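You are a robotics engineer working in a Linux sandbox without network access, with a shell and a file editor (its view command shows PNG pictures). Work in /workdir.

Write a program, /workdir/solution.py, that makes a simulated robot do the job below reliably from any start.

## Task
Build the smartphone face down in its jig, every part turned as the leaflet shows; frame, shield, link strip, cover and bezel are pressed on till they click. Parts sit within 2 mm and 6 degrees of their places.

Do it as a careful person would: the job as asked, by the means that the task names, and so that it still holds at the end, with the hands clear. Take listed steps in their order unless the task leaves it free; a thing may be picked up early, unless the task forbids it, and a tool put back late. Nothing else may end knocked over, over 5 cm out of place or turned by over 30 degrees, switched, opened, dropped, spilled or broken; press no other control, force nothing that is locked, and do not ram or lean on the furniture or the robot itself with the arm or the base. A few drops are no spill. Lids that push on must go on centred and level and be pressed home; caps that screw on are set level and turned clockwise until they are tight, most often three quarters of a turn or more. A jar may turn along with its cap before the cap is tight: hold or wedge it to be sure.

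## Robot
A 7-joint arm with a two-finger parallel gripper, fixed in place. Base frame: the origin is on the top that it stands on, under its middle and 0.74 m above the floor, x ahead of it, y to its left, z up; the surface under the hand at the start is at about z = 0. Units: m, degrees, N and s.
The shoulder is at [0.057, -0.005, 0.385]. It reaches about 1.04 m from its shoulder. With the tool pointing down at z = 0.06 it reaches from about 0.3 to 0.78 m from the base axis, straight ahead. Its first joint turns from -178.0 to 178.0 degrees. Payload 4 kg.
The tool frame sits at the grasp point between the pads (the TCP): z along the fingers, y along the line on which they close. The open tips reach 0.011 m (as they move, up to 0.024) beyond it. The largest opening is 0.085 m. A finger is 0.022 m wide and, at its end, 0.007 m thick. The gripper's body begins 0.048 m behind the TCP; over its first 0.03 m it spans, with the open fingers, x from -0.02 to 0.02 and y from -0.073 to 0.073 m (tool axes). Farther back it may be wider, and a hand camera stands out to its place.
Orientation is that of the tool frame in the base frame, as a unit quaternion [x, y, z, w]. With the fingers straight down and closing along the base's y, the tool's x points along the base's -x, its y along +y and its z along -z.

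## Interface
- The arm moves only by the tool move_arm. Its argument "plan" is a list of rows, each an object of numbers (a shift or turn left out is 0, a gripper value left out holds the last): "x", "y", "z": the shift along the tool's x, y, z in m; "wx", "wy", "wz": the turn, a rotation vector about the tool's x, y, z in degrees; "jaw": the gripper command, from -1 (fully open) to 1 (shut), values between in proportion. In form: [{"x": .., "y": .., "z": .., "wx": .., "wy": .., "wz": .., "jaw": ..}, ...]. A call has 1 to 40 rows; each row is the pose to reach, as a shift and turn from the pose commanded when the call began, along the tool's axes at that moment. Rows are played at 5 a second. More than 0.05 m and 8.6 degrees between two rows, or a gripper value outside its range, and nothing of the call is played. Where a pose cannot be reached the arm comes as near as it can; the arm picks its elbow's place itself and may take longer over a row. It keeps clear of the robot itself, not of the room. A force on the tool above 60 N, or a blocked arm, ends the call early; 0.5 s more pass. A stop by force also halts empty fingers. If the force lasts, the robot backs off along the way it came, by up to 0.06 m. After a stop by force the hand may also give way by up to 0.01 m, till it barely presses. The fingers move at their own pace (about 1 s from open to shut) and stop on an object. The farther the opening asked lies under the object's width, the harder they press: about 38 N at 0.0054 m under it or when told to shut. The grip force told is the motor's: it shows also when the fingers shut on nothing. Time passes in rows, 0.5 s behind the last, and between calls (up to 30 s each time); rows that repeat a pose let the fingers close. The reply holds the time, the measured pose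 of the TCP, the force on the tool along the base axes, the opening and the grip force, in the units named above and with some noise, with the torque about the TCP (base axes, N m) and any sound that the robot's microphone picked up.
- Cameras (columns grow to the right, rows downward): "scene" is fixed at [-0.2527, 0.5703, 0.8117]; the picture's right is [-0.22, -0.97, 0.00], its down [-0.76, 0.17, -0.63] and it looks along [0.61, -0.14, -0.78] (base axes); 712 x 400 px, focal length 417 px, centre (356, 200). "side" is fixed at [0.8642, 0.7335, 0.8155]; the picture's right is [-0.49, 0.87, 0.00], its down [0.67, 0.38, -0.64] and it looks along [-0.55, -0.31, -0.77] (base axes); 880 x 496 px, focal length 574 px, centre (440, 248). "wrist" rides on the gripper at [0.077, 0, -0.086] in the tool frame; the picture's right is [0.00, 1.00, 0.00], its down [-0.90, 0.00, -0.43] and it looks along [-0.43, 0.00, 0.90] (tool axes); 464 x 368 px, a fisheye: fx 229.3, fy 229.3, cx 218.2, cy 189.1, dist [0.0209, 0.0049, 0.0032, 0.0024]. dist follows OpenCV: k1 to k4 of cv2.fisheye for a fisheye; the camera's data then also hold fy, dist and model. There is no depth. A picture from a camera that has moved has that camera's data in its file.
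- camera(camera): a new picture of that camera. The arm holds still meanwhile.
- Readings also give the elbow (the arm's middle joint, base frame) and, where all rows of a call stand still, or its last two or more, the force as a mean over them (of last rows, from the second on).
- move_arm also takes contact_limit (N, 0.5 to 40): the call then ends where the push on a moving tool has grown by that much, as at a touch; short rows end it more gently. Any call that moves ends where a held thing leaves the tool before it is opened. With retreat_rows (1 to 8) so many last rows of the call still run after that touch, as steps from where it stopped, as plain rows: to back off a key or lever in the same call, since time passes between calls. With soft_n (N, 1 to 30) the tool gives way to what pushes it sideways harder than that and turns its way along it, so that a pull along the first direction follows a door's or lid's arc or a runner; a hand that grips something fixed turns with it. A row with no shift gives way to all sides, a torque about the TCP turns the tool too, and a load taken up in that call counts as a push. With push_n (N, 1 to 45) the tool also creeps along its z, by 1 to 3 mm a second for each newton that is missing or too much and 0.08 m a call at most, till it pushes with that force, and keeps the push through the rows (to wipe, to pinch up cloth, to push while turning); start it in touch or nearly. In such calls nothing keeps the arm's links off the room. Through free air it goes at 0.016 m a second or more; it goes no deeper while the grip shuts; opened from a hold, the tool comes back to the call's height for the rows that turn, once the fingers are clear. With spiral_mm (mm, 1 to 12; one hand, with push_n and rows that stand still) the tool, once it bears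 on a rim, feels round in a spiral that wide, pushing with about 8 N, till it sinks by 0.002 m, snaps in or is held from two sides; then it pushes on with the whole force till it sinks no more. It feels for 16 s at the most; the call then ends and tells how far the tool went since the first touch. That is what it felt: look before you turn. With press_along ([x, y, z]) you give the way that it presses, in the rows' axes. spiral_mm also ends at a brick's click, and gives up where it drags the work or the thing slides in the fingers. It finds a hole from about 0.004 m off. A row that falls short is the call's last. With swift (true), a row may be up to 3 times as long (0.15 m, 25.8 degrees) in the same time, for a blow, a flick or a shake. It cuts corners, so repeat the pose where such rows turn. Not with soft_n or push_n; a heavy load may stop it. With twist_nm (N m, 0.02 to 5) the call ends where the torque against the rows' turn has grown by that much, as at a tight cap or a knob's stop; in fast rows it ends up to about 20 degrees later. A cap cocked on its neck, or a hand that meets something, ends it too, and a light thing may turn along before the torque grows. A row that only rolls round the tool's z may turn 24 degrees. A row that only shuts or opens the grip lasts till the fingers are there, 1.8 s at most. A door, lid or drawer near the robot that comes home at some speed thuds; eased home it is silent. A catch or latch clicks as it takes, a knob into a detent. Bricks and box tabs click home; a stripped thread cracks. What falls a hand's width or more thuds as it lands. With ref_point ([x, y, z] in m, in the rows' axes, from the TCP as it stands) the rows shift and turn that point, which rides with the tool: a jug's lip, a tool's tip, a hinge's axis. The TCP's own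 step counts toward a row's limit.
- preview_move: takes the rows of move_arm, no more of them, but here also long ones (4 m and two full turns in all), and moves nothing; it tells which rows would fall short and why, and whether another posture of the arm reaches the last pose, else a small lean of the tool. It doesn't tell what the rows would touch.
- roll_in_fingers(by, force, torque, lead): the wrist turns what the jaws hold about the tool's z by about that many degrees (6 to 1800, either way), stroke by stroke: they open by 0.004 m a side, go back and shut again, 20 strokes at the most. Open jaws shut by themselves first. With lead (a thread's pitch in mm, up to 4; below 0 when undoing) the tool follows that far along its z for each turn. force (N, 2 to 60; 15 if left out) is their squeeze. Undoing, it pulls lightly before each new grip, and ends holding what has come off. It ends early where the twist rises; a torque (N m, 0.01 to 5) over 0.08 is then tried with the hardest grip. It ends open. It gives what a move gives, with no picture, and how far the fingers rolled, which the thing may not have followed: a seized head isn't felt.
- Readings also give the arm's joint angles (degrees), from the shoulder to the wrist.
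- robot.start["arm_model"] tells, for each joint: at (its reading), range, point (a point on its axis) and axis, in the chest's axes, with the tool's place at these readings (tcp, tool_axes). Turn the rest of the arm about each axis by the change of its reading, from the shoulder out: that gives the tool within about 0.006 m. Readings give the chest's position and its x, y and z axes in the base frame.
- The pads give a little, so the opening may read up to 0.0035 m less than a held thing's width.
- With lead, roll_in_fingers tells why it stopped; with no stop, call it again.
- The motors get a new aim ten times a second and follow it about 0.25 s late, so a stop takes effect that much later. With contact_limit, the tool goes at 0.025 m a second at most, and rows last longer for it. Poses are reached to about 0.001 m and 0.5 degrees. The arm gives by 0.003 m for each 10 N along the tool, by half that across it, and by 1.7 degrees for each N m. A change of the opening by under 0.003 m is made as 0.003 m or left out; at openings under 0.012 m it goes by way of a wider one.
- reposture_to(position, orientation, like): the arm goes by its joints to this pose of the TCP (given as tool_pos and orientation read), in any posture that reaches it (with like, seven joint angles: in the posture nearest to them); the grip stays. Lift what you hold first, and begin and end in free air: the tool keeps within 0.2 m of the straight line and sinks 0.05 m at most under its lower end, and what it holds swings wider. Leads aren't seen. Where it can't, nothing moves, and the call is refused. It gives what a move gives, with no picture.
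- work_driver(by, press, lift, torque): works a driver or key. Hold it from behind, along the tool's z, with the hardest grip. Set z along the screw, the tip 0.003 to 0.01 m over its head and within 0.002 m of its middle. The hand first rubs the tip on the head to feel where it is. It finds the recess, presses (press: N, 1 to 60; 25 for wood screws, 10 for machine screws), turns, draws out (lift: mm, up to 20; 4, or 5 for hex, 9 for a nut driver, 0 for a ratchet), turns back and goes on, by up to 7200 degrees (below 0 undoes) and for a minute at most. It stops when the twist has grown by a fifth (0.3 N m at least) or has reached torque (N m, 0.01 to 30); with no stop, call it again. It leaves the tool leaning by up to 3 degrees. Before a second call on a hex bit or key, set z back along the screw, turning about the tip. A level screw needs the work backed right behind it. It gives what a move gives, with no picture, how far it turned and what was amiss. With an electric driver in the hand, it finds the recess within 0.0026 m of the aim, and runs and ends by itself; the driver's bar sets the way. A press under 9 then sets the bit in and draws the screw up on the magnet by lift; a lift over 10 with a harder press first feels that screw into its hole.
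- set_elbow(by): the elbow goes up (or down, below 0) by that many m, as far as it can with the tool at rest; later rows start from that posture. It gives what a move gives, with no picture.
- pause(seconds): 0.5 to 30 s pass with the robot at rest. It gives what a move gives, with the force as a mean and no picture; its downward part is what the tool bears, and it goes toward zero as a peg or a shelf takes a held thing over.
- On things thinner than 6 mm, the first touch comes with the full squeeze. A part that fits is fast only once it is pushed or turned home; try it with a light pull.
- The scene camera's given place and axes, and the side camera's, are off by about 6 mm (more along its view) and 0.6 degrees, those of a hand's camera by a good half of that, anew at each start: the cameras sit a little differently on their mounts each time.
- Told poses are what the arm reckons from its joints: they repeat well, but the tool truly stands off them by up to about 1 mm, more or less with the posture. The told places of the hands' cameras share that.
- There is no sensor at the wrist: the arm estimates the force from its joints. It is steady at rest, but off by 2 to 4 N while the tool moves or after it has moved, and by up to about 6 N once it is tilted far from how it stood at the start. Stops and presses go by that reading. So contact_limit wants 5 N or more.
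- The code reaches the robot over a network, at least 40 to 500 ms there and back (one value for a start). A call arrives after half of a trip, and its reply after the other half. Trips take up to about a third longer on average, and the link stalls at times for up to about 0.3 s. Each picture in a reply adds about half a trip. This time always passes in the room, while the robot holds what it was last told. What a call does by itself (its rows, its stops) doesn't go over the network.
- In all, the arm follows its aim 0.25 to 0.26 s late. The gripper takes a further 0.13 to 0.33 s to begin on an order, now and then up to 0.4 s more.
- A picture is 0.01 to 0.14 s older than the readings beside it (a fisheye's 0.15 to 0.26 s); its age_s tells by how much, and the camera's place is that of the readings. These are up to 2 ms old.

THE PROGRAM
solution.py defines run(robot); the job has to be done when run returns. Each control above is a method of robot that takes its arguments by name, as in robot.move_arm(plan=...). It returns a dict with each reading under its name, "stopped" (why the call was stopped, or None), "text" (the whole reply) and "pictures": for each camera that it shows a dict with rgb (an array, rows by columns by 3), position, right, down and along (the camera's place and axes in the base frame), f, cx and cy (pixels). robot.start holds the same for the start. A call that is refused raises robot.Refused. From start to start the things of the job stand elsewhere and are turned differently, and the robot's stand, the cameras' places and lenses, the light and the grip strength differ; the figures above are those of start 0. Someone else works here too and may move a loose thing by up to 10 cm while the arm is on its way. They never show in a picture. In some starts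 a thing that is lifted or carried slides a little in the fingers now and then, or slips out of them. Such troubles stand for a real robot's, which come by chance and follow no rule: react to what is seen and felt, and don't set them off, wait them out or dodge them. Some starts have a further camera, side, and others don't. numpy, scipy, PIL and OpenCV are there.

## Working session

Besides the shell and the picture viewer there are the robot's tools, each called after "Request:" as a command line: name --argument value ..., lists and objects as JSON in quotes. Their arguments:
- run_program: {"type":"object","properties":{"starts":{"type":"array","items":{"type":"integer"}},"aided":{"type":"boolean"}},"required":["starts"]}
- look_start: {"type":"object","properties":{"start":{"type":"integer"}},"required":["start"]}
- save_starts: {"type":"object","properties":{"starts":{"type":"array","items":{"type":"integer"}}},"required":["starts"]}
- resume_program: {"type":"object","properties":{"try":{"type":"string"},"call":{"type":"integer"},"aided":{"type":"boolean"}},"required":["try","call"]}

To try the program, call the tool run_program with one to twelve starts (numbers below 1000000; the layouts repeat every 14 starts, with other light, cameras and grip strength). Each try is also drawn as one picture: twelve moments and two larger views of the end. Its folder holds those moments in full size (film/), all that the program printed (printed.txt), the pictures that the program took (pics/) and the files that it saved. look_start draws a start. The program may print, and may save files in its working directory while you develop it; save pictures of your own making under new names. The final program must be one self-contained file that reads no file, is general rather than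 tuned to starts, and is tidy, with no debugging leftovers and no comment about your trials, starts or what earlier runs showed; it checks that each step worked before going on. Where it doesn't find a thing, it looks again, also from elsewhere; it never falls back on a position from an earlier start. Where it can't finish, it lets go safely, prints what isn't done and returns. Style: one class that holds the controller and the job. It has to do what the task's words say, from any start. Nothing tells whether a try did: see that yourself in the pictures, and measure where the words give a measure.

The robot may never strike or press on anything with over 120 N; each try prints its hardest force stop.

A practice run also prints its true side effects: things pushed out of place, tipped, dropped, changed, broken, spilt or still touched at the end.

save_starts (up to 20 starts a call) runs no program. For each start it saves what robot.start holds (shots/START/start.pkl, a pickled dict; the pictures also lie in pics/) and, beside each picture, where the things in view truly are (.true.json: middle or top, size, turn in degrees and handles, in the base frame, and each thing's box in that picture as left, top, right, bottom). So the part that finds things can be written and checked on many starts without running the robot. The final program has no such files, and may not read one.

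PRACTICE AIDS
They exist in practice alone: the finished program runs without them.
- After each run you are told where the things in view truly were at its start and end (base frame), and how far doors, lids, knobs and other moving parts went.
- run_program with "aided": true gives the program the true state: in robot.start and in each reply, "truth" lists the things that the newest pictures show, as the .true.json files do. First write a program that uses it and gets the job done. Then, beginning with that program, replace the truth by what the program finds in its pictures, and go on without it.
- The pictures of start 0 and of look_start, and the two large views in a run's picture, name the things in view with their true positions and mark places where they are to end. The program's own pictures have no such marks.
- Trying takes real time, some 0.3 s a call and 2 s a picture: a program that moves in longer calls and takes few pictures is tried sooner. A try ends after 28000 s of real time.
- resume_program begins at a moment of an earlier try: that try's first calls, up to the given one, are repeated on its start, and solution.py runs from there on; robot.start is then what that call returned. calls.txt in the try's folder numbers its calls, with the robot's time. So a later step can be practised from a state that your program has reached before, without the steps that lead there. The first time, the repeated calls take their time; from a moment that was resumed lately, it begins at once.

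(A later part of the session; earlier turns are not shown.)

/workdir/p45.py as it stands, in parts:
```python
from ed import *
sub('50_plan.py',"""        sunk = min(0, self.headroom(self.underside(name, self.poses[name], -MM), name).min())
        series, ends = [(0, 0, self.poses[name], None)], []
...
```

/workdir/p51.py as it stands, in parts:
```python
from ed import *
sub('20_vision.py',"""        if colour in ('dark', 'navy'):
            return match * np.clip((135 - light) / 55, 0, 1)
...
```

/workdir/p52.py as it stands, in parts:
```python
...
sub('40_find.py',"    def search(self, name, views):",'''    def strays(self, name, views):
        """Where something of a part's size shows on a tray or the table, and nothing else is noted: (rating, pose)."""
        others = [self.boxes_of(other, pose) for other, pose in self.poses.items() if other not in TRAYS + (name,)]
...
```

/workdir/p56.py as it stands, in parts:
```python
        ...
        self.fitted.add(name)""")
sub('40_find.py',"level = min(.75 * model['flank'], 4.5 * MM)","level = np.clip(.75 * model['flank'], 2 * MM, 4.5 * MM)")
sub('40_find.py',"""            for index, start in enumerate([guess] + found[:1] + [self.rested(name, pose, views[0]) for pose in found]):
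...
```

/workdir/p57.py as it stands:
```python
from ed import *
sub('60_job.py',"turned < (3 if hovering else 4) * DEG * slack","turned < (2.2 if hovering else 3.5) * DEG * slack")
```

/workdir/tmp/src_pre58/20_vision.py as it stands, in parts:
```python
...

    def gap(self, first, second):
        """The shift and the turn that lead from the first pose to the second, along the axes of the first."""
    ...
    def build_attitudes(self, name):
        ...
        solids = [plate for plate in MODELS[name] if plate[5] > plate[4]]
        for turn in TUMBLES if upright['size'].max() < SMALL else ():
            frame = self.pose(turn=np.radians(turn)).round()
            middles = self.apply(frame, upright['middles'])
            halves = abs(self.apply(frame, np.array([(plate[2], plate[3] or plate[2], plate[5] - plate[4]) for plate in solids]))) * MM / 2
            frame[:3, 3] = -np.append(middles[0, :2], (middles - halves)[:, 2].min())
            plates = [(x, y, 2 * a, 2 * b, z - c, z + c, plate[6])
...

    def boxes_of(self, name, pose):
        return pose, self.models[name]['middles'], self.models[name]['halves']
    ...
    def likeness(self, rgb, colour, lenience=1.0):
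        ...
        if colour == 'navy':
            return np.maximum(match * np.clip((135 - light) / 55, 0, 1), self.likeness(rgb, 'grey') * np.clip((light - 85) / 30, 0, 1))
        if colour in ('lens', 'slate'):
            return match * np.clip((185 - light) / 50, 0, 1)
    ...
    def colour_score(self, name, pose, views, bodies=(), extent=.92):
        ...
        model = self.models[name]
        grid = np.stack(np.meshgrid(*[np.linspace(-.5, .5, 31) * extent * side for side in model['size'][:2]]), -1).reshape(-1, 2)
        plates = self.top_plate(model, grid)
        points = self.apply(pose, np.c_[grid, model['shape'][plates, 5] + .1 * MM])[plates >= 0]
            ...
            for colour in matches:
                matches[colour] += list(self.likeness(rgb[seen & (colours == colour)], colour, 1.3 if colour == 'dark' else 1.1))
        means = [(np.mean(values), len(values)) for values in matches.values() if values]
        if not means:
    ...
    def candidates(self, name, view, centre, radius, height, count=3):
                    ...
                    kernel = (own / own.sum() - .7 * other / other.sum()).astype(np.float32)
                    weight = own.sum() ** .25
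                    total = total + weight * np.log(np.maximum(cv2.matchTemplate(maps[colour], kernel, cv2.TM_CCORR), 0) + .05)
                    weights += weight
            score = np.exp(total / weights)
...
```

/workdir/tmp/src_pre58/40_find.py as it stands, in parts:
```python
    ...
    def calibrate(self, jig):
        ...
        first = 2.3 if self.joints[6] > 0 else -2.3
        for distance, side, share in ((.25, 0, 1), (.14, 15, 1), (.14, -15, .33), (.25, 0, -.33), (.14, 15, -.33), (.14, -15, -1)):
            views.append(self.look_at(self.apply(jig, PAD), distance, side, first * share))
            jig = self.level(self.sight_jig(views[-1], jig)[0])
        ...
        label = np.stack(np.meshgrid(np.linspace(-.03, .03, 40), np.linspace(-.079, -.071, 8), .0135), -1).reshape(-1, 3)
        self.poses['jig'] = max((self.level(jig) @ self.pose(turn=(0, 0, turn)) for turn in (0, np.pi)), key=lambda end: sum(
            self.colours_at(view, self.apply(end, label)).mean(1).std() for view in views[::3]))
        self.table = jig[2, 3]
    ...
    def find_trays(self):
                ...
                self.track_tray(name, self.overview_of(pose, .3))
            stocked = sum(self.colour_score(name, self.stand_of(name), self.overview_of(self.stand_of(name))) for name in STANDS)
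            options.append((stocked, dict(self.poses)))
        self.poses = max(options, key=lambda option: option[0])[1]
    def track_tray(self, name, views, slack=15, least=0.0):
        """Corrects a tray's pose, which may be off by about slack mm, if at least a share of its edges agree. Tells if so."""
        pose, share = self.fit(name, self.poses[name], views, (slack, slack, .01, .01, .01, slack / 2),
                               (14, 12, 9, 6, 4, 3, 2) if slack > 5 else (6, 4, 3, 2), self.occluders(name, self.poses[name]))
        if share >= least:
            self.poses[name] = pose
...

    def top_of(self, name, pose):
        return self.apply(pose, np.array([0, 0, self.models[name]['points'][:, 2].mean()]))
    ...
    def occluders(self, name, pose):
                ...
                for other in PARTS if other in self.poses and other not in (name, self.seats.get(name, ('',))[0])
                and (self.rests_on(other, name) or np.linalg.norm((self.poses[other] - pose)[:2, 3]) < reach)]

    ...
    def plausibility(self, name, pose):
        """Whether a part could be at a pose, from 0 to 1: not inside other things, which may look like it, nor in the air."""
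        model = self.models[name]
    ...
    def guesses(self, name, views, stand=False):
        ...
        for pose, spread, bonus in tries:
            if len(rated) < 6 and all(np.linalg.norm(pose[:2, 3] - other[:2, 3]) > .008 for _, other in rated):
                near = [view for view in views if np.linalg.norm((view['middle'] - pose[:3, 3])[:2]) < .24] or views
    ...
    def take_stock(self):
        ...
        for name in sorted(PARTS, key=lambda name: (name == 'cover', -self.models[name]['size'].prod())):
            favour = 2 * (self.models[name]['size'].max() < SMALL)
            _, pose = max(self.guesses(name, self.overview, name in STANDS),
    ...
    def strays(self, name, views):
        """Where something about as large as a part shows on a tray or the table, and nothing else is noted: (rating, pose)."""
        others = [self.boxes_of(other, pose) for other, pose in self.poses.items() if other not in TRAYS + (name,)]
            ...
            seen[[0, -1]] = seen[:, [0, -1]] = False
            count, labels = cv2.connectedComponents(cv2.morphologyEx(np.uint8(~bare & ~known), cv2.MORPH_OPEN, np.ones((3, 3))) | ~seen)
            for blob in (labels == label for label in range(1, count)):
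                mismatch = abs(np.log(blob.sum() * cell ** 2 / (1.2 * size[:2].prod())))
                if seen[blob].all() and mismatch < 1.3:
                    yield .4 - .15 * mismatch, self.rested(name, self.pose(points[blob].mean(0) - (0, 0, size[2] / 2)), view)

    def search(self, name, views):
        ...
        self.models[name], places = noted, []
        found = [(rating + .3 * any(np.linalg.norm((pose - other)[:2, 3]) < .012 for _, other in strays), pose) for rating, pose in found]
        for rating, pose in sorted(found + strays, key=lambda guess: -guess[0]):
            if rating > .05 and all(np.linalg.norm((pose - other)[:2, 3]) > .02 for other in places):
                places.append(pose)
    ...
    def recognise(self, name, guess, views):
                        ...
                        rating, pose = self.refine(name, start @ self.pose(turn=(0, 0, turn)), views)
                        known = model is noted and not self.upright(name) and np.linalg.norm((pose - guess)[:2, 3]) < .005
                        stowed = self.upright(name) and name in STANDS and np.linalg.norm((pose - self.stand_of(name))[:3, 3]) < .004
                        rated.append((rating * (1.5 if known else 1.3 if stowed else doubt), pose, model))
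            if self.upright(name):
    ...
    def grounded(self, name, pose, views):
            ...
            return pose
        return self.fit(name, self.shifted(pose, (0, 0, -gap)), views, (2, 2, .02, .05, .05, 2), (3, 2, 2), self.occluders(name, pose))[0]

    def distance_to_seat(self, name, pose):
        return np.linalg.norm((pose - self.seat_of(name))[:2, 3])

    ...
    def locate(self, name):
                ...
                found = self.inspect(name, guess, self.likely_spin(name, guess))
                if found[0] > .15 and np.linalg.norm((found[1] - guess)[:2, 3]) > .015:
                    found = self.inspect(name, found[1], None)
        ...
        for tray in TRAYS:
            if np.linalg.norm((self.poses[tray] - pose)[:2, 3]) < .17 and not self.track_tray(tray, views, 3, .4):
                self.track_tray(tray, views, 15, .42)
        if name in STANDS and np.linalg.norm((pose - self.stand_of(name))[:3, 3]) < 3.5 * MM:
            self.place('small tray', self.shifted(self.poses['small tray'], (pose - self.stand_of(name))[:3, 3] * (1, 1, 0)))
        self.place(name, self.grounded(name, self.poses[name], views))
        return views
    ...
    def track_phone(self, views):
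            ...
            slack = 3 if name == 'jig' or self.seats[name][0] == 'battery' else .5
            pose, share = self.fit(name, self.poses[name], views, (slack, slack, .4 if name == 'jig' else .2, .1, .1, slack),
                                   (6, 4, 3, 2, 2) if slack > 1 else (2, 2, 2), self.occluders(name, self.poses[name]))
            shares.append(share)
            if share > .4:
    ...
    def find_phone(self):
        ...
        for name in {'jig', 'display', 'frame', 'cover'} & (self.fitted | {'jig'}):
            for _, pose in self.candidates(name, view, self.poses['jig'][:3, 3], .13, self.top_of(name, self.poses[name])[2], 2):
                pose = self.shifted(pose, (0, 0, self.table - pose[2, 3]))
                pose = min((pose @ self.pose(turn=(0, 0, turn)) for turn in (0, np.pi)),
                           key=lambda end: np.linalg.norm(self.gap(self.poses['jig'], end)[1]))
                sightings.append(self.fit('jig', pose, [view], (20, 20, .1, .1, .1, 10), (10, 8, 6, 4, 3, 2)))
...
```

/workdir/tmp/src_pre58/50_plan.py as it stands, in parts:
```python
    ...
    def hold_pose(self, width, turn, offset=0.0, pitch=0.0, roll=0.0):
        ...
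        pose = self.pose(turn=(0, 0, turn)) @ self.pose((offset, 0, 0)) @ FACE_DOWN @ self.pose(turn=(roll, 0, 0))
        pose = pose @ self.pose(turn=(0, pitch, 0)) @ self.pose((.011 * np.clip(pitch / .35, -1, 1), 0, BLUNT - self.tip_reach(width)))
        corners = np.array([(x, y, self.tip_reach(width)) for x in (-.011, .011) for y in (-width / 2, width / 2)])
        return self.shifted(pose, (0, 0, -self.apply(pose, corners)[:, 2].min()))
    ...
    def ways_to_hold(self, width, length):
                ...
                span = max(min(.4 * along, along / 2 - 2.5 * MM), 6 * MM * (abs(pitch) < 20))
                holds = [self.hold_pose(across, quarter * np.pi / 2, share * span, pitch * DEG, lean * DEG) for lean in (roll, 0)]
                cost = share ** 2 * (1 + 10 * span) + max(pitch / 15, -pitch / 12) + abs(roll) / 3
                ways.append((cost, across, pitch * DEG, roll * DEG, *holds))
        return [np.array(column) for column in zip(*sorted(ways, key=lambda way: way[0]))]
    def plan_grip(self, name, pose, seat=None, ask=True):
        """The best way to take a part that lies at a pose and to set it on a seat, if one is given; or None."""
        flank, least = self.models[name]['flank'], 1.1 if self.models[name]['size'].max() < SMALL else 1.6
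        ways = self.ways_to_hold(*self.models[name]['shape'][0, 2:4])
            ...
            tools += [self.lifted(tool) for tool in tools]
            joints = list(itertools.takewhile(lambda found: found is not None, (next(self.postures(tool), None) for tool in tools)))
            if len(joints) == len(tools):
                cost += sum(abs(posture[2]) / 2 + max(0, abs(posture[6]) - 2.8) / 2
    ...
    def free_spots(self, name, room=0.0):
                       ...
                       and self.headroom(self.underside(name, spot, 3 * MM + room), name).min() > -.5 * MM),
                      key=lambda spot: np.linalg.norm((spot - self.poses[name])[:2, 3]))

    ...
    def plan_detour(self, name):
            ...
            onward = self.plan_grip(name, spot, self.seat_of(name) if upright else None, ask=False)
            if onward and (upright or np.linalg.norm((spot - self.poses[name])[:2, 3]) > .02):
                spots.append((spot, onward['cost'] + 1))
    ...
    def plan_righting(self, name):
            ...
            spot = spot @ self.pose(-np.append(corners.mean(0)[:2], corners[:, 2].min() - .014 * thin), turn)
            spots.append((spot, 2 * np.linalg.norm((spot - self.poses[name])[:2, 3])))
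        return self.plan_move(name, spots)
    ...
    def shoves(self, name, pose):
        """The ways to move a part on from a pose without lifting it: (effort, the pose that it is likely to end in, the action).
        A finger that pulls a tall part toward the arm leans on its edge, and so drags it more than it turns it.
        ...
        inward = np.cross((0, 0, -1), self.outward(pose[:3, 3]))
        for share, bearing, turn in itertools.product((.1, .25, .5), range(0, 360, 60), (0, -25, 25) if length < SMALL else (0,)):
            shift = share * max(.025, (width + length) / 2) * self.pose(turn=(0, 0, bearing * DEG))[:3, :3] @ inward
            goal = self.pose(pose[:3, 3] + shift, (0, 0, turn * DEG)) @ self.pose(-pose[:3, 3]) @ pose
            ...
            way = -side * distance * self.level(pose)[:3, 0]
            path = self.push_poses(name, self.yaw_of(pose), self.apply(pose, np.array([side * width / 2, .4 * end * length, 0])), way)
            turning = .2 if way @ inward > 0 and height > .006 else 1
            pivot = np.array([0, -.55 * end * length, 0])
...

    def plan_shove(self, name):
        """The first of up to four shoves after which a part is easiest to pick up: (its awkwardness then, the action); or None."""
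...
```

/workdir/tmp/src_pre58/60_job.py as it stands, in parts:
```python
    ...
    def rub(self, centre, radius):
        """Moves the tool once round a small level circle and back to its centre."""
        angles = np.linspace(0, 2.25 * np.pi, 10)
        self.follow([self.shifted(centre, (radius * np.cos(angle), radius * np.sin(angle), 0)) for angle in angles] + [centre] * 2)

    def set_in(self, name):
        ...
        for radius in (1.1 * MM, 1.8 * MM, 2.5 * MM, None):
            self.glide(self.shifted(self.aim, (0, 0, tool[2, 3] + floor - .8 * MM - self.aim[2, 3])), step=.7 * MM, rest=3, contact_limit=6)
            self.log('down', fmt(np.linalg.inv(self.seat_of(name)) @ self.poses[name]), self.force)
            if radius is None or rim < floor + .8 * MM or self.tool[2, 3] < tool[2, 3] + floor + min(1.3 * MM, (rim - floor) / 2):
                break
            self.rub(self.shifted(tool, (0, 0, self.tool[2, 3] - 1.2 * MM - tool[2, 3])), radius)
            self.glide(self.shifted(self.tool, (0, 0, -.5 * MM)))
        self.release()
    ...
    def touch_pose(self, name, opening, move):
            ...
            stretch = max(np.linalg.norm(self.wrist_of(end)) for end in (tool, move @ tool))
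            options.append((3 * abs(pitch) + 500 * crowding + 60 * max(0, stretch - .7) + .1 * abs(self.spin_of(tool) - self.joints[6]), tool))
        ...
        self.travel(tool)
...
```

```bash
cd /workdir; cat > p58.py <<'E'
from ed import *
V,F,P,J='20_vision.py','40_find.py','50_plan.py','60_job.py'
sub(V,'''    def gap(self, first, second):''','''    def at_height(self, pose, height):
        return self.shifted(pose, (0, 0, height - pose[2, 3]))

    @staticmethod
    def apart(first, second):
        """The distance between two poses, seen from above."""
        return np.linalg.norm((first - second)[:2, 3])

    def gap(self, first, second):''')
sub(V,'''            halves = abs(self.apply(frame, np.array([(plate[2], plate[3] or plate[2], plate[5] - plate[4]) for plate in solids]))) * MM / 2
''','''            halves = abs(self.apply(frame, sizes)) * MM / 2
''')
sub(V,'''        for turn in TUMBLES if''','''        sizes = np.array([(plate[2], plate[3] or plate[2], plate[5] - plate[4]) for plate in solids])
        for turn in TUMBLES if''')
sub(V,'''    def boxes_of(self, name, pose):''','''    def is_small(self, name):
        return self.models[name]['size'].max() < SMALL

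    def boxes_of(self, name, pose):''')
sub(V,'''            return np.maximum(match * np.clip((135 - light) / 55, 0, 1), self.likeness(rgb, 'grey') * np.clip((light - 85) / 30, 0, 1))
''','''            glint = self.likeness(rgb, 'grey') * np.clip((light - 85) / 30, 0, 1)
            return np.maximum(match * np.clip((135 - light) / 55, 0, 1), glint)
''')
sub(V,'''        grid = np.stack(np.meshgrid(*[np.linspace(-.5, .5, 31) * extent * side for side in model['size'][:2]]), -1).reshape(-1, 2)
''','''        grid = np.stack(np.meshgrid(*[np.linspace(-.5, .5, 31)] * 2), -1).reshape(-1, 2) * extent * model['size'][:2]
''')
sub(V,'''                matches[colour] += list(self.likeness(rgb[seen & (colours == colour)], colour, 1.3 if colour == 'dark' else 1.1))
''','''                lenience = 1.3 if colour == 'dark' else 1.1
                matches[colour] += list(self.likeness(rgb[seen & (colours == colour)], colour, lenience))
''')
sub(V,'''                    weight = own.sum() ** .25
                    total = total + weight * np.log(np.maximum(cv2.matchTemplate(maps[colour], kernel, cv2.TM_CCORR), 0) + .05)
''','''                    response, weight = cv2.matchTemplate(maps[colour], kernel, cv2.TM_CCORR), own.sum() ** .25
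                    total = total + weight * np.log(np.maximum(response, 0) + .05)
''')
sub(F,'''        for distance, side, share in ((.25, 0, 1), (.14, 15, 1), (.14, -15, .33), (.25, 0, -.33), (.14, 15, -.33), (.14, -15, -1)):
''','''        for (distance, side), share in zip(((.25, 0), (.14, 15), (.14, -15)) * 2, (1, 1, .33, -.33, -.33, -1)):
''')
sub(F,'''        self.poses['jig'] = max((self.level(jig) @ self.pose(turn=(0, 0, turn)) for turn in (0, np.pi)), key=lambda end: sum(
''','''        ends = [self.level(jig) @ self.pose(turn=(0, 0, turn)) for turn in (0, np.pi)]
        self.poses['jig'] = max(ends, key=lambda end: sum(
''')
sub(F,'''            stocked = sum(self.colour_score(name, self.stand_of(name), self.overview_of(self.stand_of(name))) for name in STANDS)
''','''            stands = {name: self.stand_of(name) for name in STANDS}
            stocked = sum(self.colour_score(name, stand, self.overview_of(stand)) for name, stand in stands.items())
''')
sub(F,'''        """Corrects a tray's pose, which may be off by about slack mm, if at least a share of its edges agree. Tells if so."""
        pose, share = self.fit(name, self.poses[name], views, (slack, slack, .01, .01, .01, slack / 2),
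                               (14, 12, 9, 6, 4, 3, 2) if slack > 5 else (6, 4, 3, 2), self.occluders(name, self.poses[name]))
''','''        """Corrects a tray's pose, off by about slack mm, if at least a share of its edges agree. Tells whether they did."""
        reaches = (14, 12, 9, 6, 4, 3, 2) if slack > 5 else (6, 4, 3, 2)
        pose, share = self.fit(name, self.poses[name], views, (slack, slack, .01, .01, .01, slack / 2),
                               reaches, self.occluders(name, self.poses[name]))
''')
sub(F,'"""Whether a part could be at a pose, from 0 to 1: not inside other things, which may look like it, nor in the air."""','"""Whether a part could be at a pose, from 0 to 1: not inside other things that look like it, nor in the air."""')
sub(F,'"""Where something about as large as a part shows on a tray or the table, and nothing else is noted: (rating, pose)."""','"""Where something of a part\'s size shows on a tray or the table, and nothing else is noted: (rating, pose)."""')
sub(F,'''            count, labels = cv2.connectedComponents(cv2.morphologyEx(np.uint8(~bare & ~known), cv2.MORPH_OPEN, np.ones((3, 3))) | ~seen)
''','''            unknown = cv2.morphologyEx(np.uint8(~bare & ~known), cv2.MORPH_OPEN, np.ones((3, 3)))
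            count, labels = cv2.connectedComponents(unknown | ~seen)
''')
sub(F,'''                    yield .4 - .15 * mismatch, self.rested(name, self.pose(points[blob].mean(0) - (0, 0, size[2] / 2)), view)
''','''                    pose = self.pose(points[blob].mean(0) - (0, 0, size[2] / 2))
                    yield .4 - .15 * mismatch, self.rested(name, pose, view)
''')
sub(F,"np.linalg.norm((self.poses[other] - pose)[:2, 3])","self.apart(self.poses[other], pose)")
sub(F,"np.linalg.norm(pose[:2, 3] - other[:2, 3])","self.apart(pose, other)")
sub(F,"any(np.linalg.norm((pose - other)[:2, 3])","any(self.apart(pose, other)")
sub(F,"all(np.linalg.norm((pose - other)[:2, 3])","all(self.apart(pose, other)")
sub(F,"np.linalg.norm((pose - guess)[:2, 3])","self.apart(pose, guess)")
sub(F,"np.linalg.norm((pose - self.seat_of(name))[:2, 3])","self.apart(pose, self.seat_of(name))")
sub(F,"np.linalg.norm((found[1] - guess)[:2, 3])","self.apart(found[1], guess)")
sub(F,"np.linalg.norm((self.poses[tray] - pose)[:2, 3])","self.apart(self.poses[tray], pose)")
sub(P,"lambda spot: np.linalg.norm((spot - self.poses[name])[:2, 3])","lambda spot: self.apart(spot, self.poses[name])")
sub(P,"or np.linalg.norm((spot - self.poses[name])[:2, 3])","or self.apart(spot, self.poses[name])")
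sub(P,"2 * np.linalg.norm((spot - self.poses[name])[:2, 3])","2 * self.apart(spot, self.poses[name])")
sub(F,"2 * (self.models[name]['size'].max() < SMALL)","2 * self.is_small(name)")
sub(P,"1.1 if self.models[name]['size'].max() < SMALL else","1.1 if self.is_small(name) else")
sub(J,"and self.models[name]['size'].max() < SMALL","and self.is_small(name)")
sub(F,'''                        stowed = self.upright(name) and name in STANDS and np.linalg.norm((pose - self.stand_of(name))[:3, 3]) < .004
''','''                        stowed = self.upright(name) and self.on_stand(name, pose, 4 * MM)
''')
sub(F,'''    def top_of(self, name, pose):''','''    def on_stand(self, name, pose, within):
        return name in STANDS and np.linalg.norm((pose - self.stand_of(name))[:3, 3]) < within

    def top_of(self, name, pose):''')
sub(F,'''        if name in STANDS and np.linalg.norm((pose - self.stand_of(name))[:3, 3]) < 3.5 * MM:
            self.place('small tray', self.shifted(self.poses['small tray'], (pose - self.stand_of(name))[:3, 3] * (1, 1, 0)))
''','''        if self.on_stand(name, pose, 3.5 * MM):
            shift = (pose - self.stand_of(name))[:3, 3] * (1, 1, 0)
            self.place('small tray', self.shifted(self.poses['small tray'], shift))
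''')
sub(F,'''        return self.fit(name, self.shifted(pose, (0, 0, -gap)), views, (2, 2, .02, .05, .05, 2), (3, 2, 2), self.occluders(name, pose))[0]
''','''        lowered = self.shifted(pose, (0, 0, -gap))
        return self.fit(name, lowered, views, (2, 2, .02, .05, .05, 2), (3, 2, 2), self.occluders(name, pose))[0]
''')
sub(F,'''            pose, share = self.fit(name, self.poses[name], views, (slack, slack, .4 if name == 'jig' else .2, .1, .1, slack),
                                   (6, 4, 3, 2, 2) if slack > 1 else (2, 2, 2), self.occluders(name, self.poses[name]))
''','''            spread = (slack, slack, .4 if name == 'jig' else .2, .1, .1, slack)
            reaches = (6, 4, 3, 2, 2) if slack > 1 else (2, 2, 2)
            pose, share = self.fit(name, self.poses[name], views, spread, reaches, self.occluders(name, self.poses[name]))
''')
sub(F,'''            for _, pose in self.candidates(name, view, self.poses['jig'][:3, 3], .13, self.top_of(name, self.poses[name])[2], 2):
                pose = self.shifted(pose, (0, 0, self.table - pose[2, 3]))
                pose = min((pose @ self.pose(turn=(0, 0, turn)) for turn in (0, np.pi)),
''','''            for _, pose in self.candidates(name, view, view['middle'], .13, self.top_of(name, self.poses[name])[2], 2):
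                pose = min((self.at_height(pose, self.table) @ self.pose(turn=(0, 0, turn)) for turn in (0, np.pi)),
''')
sub(P,'''        pose = pose @ self.pose(turn=(0, pitch, 0)) @ self.pose((.011 * np.clip(pitch / .35, -1, 1), 0, BLUNT - self.tip_reach(width)))
''','''        contact = (.011 * np.clip(pitch / .35, -1, 1), 0, BLUNT - self.tip_reach(width))
        pose = pose @ self.pose(turn=(0, pitch, 0)) @ self.pose(contact)
''')
sub(P,'''                holds = [self.hold_pose(across, quarter * np.pi / 2, share * span, pitch * DEG, lean * DEG) for lean in (roll, 0)]
''','''                holds = [self.hold_pose(across, quarter * np.pi / 2, share * span, pitch * DEG, lean * DEG)
                         for lean in (roll, 0)]
''')
sub(P,'''            joints = list(itertools.takewhile(lambda found: found is not None, (next(self.postures(tool), None) for tool in tools)))
''','''            postures = (next(self.postures(tool), None) for tool in tools)
            joints = list(itertools.takewhile(lambda posture: posture is not None, postures))
''')
sub(P,'"""The ways to move a part on from a pose without lifting it: (effort, the pose that it is likely to end in, the action).','"""The ways to move a part on from a pose without lifting it: (effort, the likely pose after it, the action).')
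sub(P,'''        for share, bearing, turn in itertools.product((.1, .25, .5), range(0, 360, 60), (0, -25, 25) if length < SMALL else (0,)):
''','''        turns = (0, -25, 25) if length < SMALL else (0,)
        for share, bearing, turn in itertools.product((.1, .25, .5), range(0, 360, 60), turns):
''')
sub(P,'''            path = self.push_poses(name, self.yaw_of(pose), self.apply(pose, np.array([side * width / 2, .4 * end * length, 0])), way)
''','''            contact = self.apply(pose, np.array([side * width / 2, .4 * end * length, 0]))
            path = self.push_poses(name, self.yaw_of(pose), contact, way)
''')
between(P,'''    def plan_shove(self, name):''',None,'''    def disparity(self, name, first, second):
        """How far the corners of a part move between two poses."""
        return abs(self.apply(first - second, self.corners_of(name))).max()

    def plan_shove(self, name):
        """The first of up to four shoves that leave a part easiest to pick up: (its awkwardness, the action); or None."""
        overlap, series, ends = self.overlap(name, self.poses[name]), [(0, 0, self.poses[name], None)], []
        tried, breadth = [goal for other, goal in self.shoved if other == name], 2 if self.is_small(name) else 5
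        for _ in range(4):
            options = []
            for _, spent, pose, first in series:
                for effort, goal, action in self.shoves(name, pose):
                    if all(self.overlap(name, stop) <= overlap for stop in ((pose + goal) / 2, goal)):
                        effort += spent + sum(4 for earlier in tried if self.disparity(name, earlier, goal) < .004)
                        options.append((self.awkwardness(name, goal) + effort, effort, goal, first or action))
            series = []
            for option in sorted(options, key=lambda option: option[0]):
                if len(series) < breadth and all(self.disparity(name, option[2], kept[2]) > .008 for kept in series):
                    series.append(option)
            ends += [(total, action) for total, _, _, action in series[:1]]
            if not series or series[0][0] - series[0][1] < AWKWARD:
                break
        return min(ends, key=lambda end: end[0], default=None)
''')
sub(J,'''        angles = np.linspace(0, 2.25 * np.pi, 10)
        self.follow([self.shifted(centre, (radius * np.cos(angle), radius * np.sin(angle), 0)) for angle in angles] + [centre] * 2)
''','''        circle = [(radius * np.cos(angle), radius * np.sin(angle), 0) for angle in np.linspace(0, 2.25 * np.pi, 10)]
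        self.follow([self.shifted(centre, shift) for shift in circle] + [centre] * 2)
''')
sub(J,"self.glide(self.shifted(self.aim, (0, 0, tool[2, 3] + floor - .8 * MM - self.aim[2, 3])), step","self.glide(self.at_height(self.aim, tool[2, 3] + floor - .8 * MM), step")
sub(J,'''            if radius is None or rim < floor + .8 * MM or self.tool[2, 3] < tool[2, 3] + floor + min(1.3 * MM, (rim - floor) / 2):
                break
            self.rub(self.shifted(tool, (0, 0, self.tool[2, 3] - 1.2 * MM - tool[2, 3])), radius)
''','''            sunk = self.tool[2, 3] < tool[2, 3] + floor + min(1.3 * MM, (rim - floor) / 2)
            if sunk or radius is None or rim < floor + .8 * MM:
                break
            self.rub(self.at_height(tool, self.tool[2, 3] - 1.2 * MM), radius)
''')
sub(J,"tool = self.shifted(tool, (0, 0, self.tool[2, 3] - 1.5 * MM - tool[2, 3]))","tool = self.at_height(tool, self.tool[2, 3] - 1.5 * MM)")
sub(J,'''            options.append((3 * abs(pitch) + 500 * crowding + 60 * max(0, stretch - .7) + .1 * abs(self.spin_of(tool) - self.joints[6]), tool))
''','''            spin = abs(self.spin_of(tool) - self.joints[6])
            options.append((3 * abs(pitch) + 500 * crowding + 60 * max(0, stretch - .7) + .1 * spin, tool))
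''')
sub(J,'''        tools = [self.pose(ends.mean(0), (0, 0, np.arctan2(way[1], way[0]))) @ self.hold_pose(opening, turn) for turn in (-np.pi / 2, np.pi / 2)]
''','''        middle = self.pose(ends.mean(0), (0, 0, np.arctan2(way[1], way[0])))
        tools = [middle @ self.hold_pose(opening, turn) for turn in (-np.pi / 2, np.pi / 2)]
''')
E
python3 p58.py && python3 mk.py && awk 'length>124' solution.py | cut -c1-140; timeout 250 python3 t8.py 2 9 2>&1 | tail -12 | cut -c1-200; python3 t23.py 43:148 'main board' 715;  timeout 200 python3 t30.py 44 shield 2>&1 | tail -3
```

```text
  display
      carry display 4.0 hardness 0 shove None
   take display hold [-0.0, -4.66, 18.89] [90.0, 20.0, 0.0] cost 4.0105 width 0.0600 bite 0.0034
    time 0.7
  frame
      carry frame 3.1 hardness 0 shove None
   take frame hold [-0.0, -10.07, 19.08] [-90.0, 10.0, 0.0] cost 3.1371 width 0.0600 bite 0.0016
    time 0.4
  cover
      carry cover 0.1 hardness 0 shove None
   take cover hold [0.0, 0.0, 22.52] [-90.0, 0.0, 0.0] cost 0.1083 width 0.0600 bite 0.0030
    time 0.0
0.71 [488.46, 5.1, 31.02] [138.4, 0.0, 0.0]
shield          1 1 1 1 1 1 1 1 1 1 1 1
```

```bash
cd /workdir; python3 mk.py e_job.py; rm -rf tmp/src_045; cp -r src tmp/src_045
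```

```text
(no output)
```

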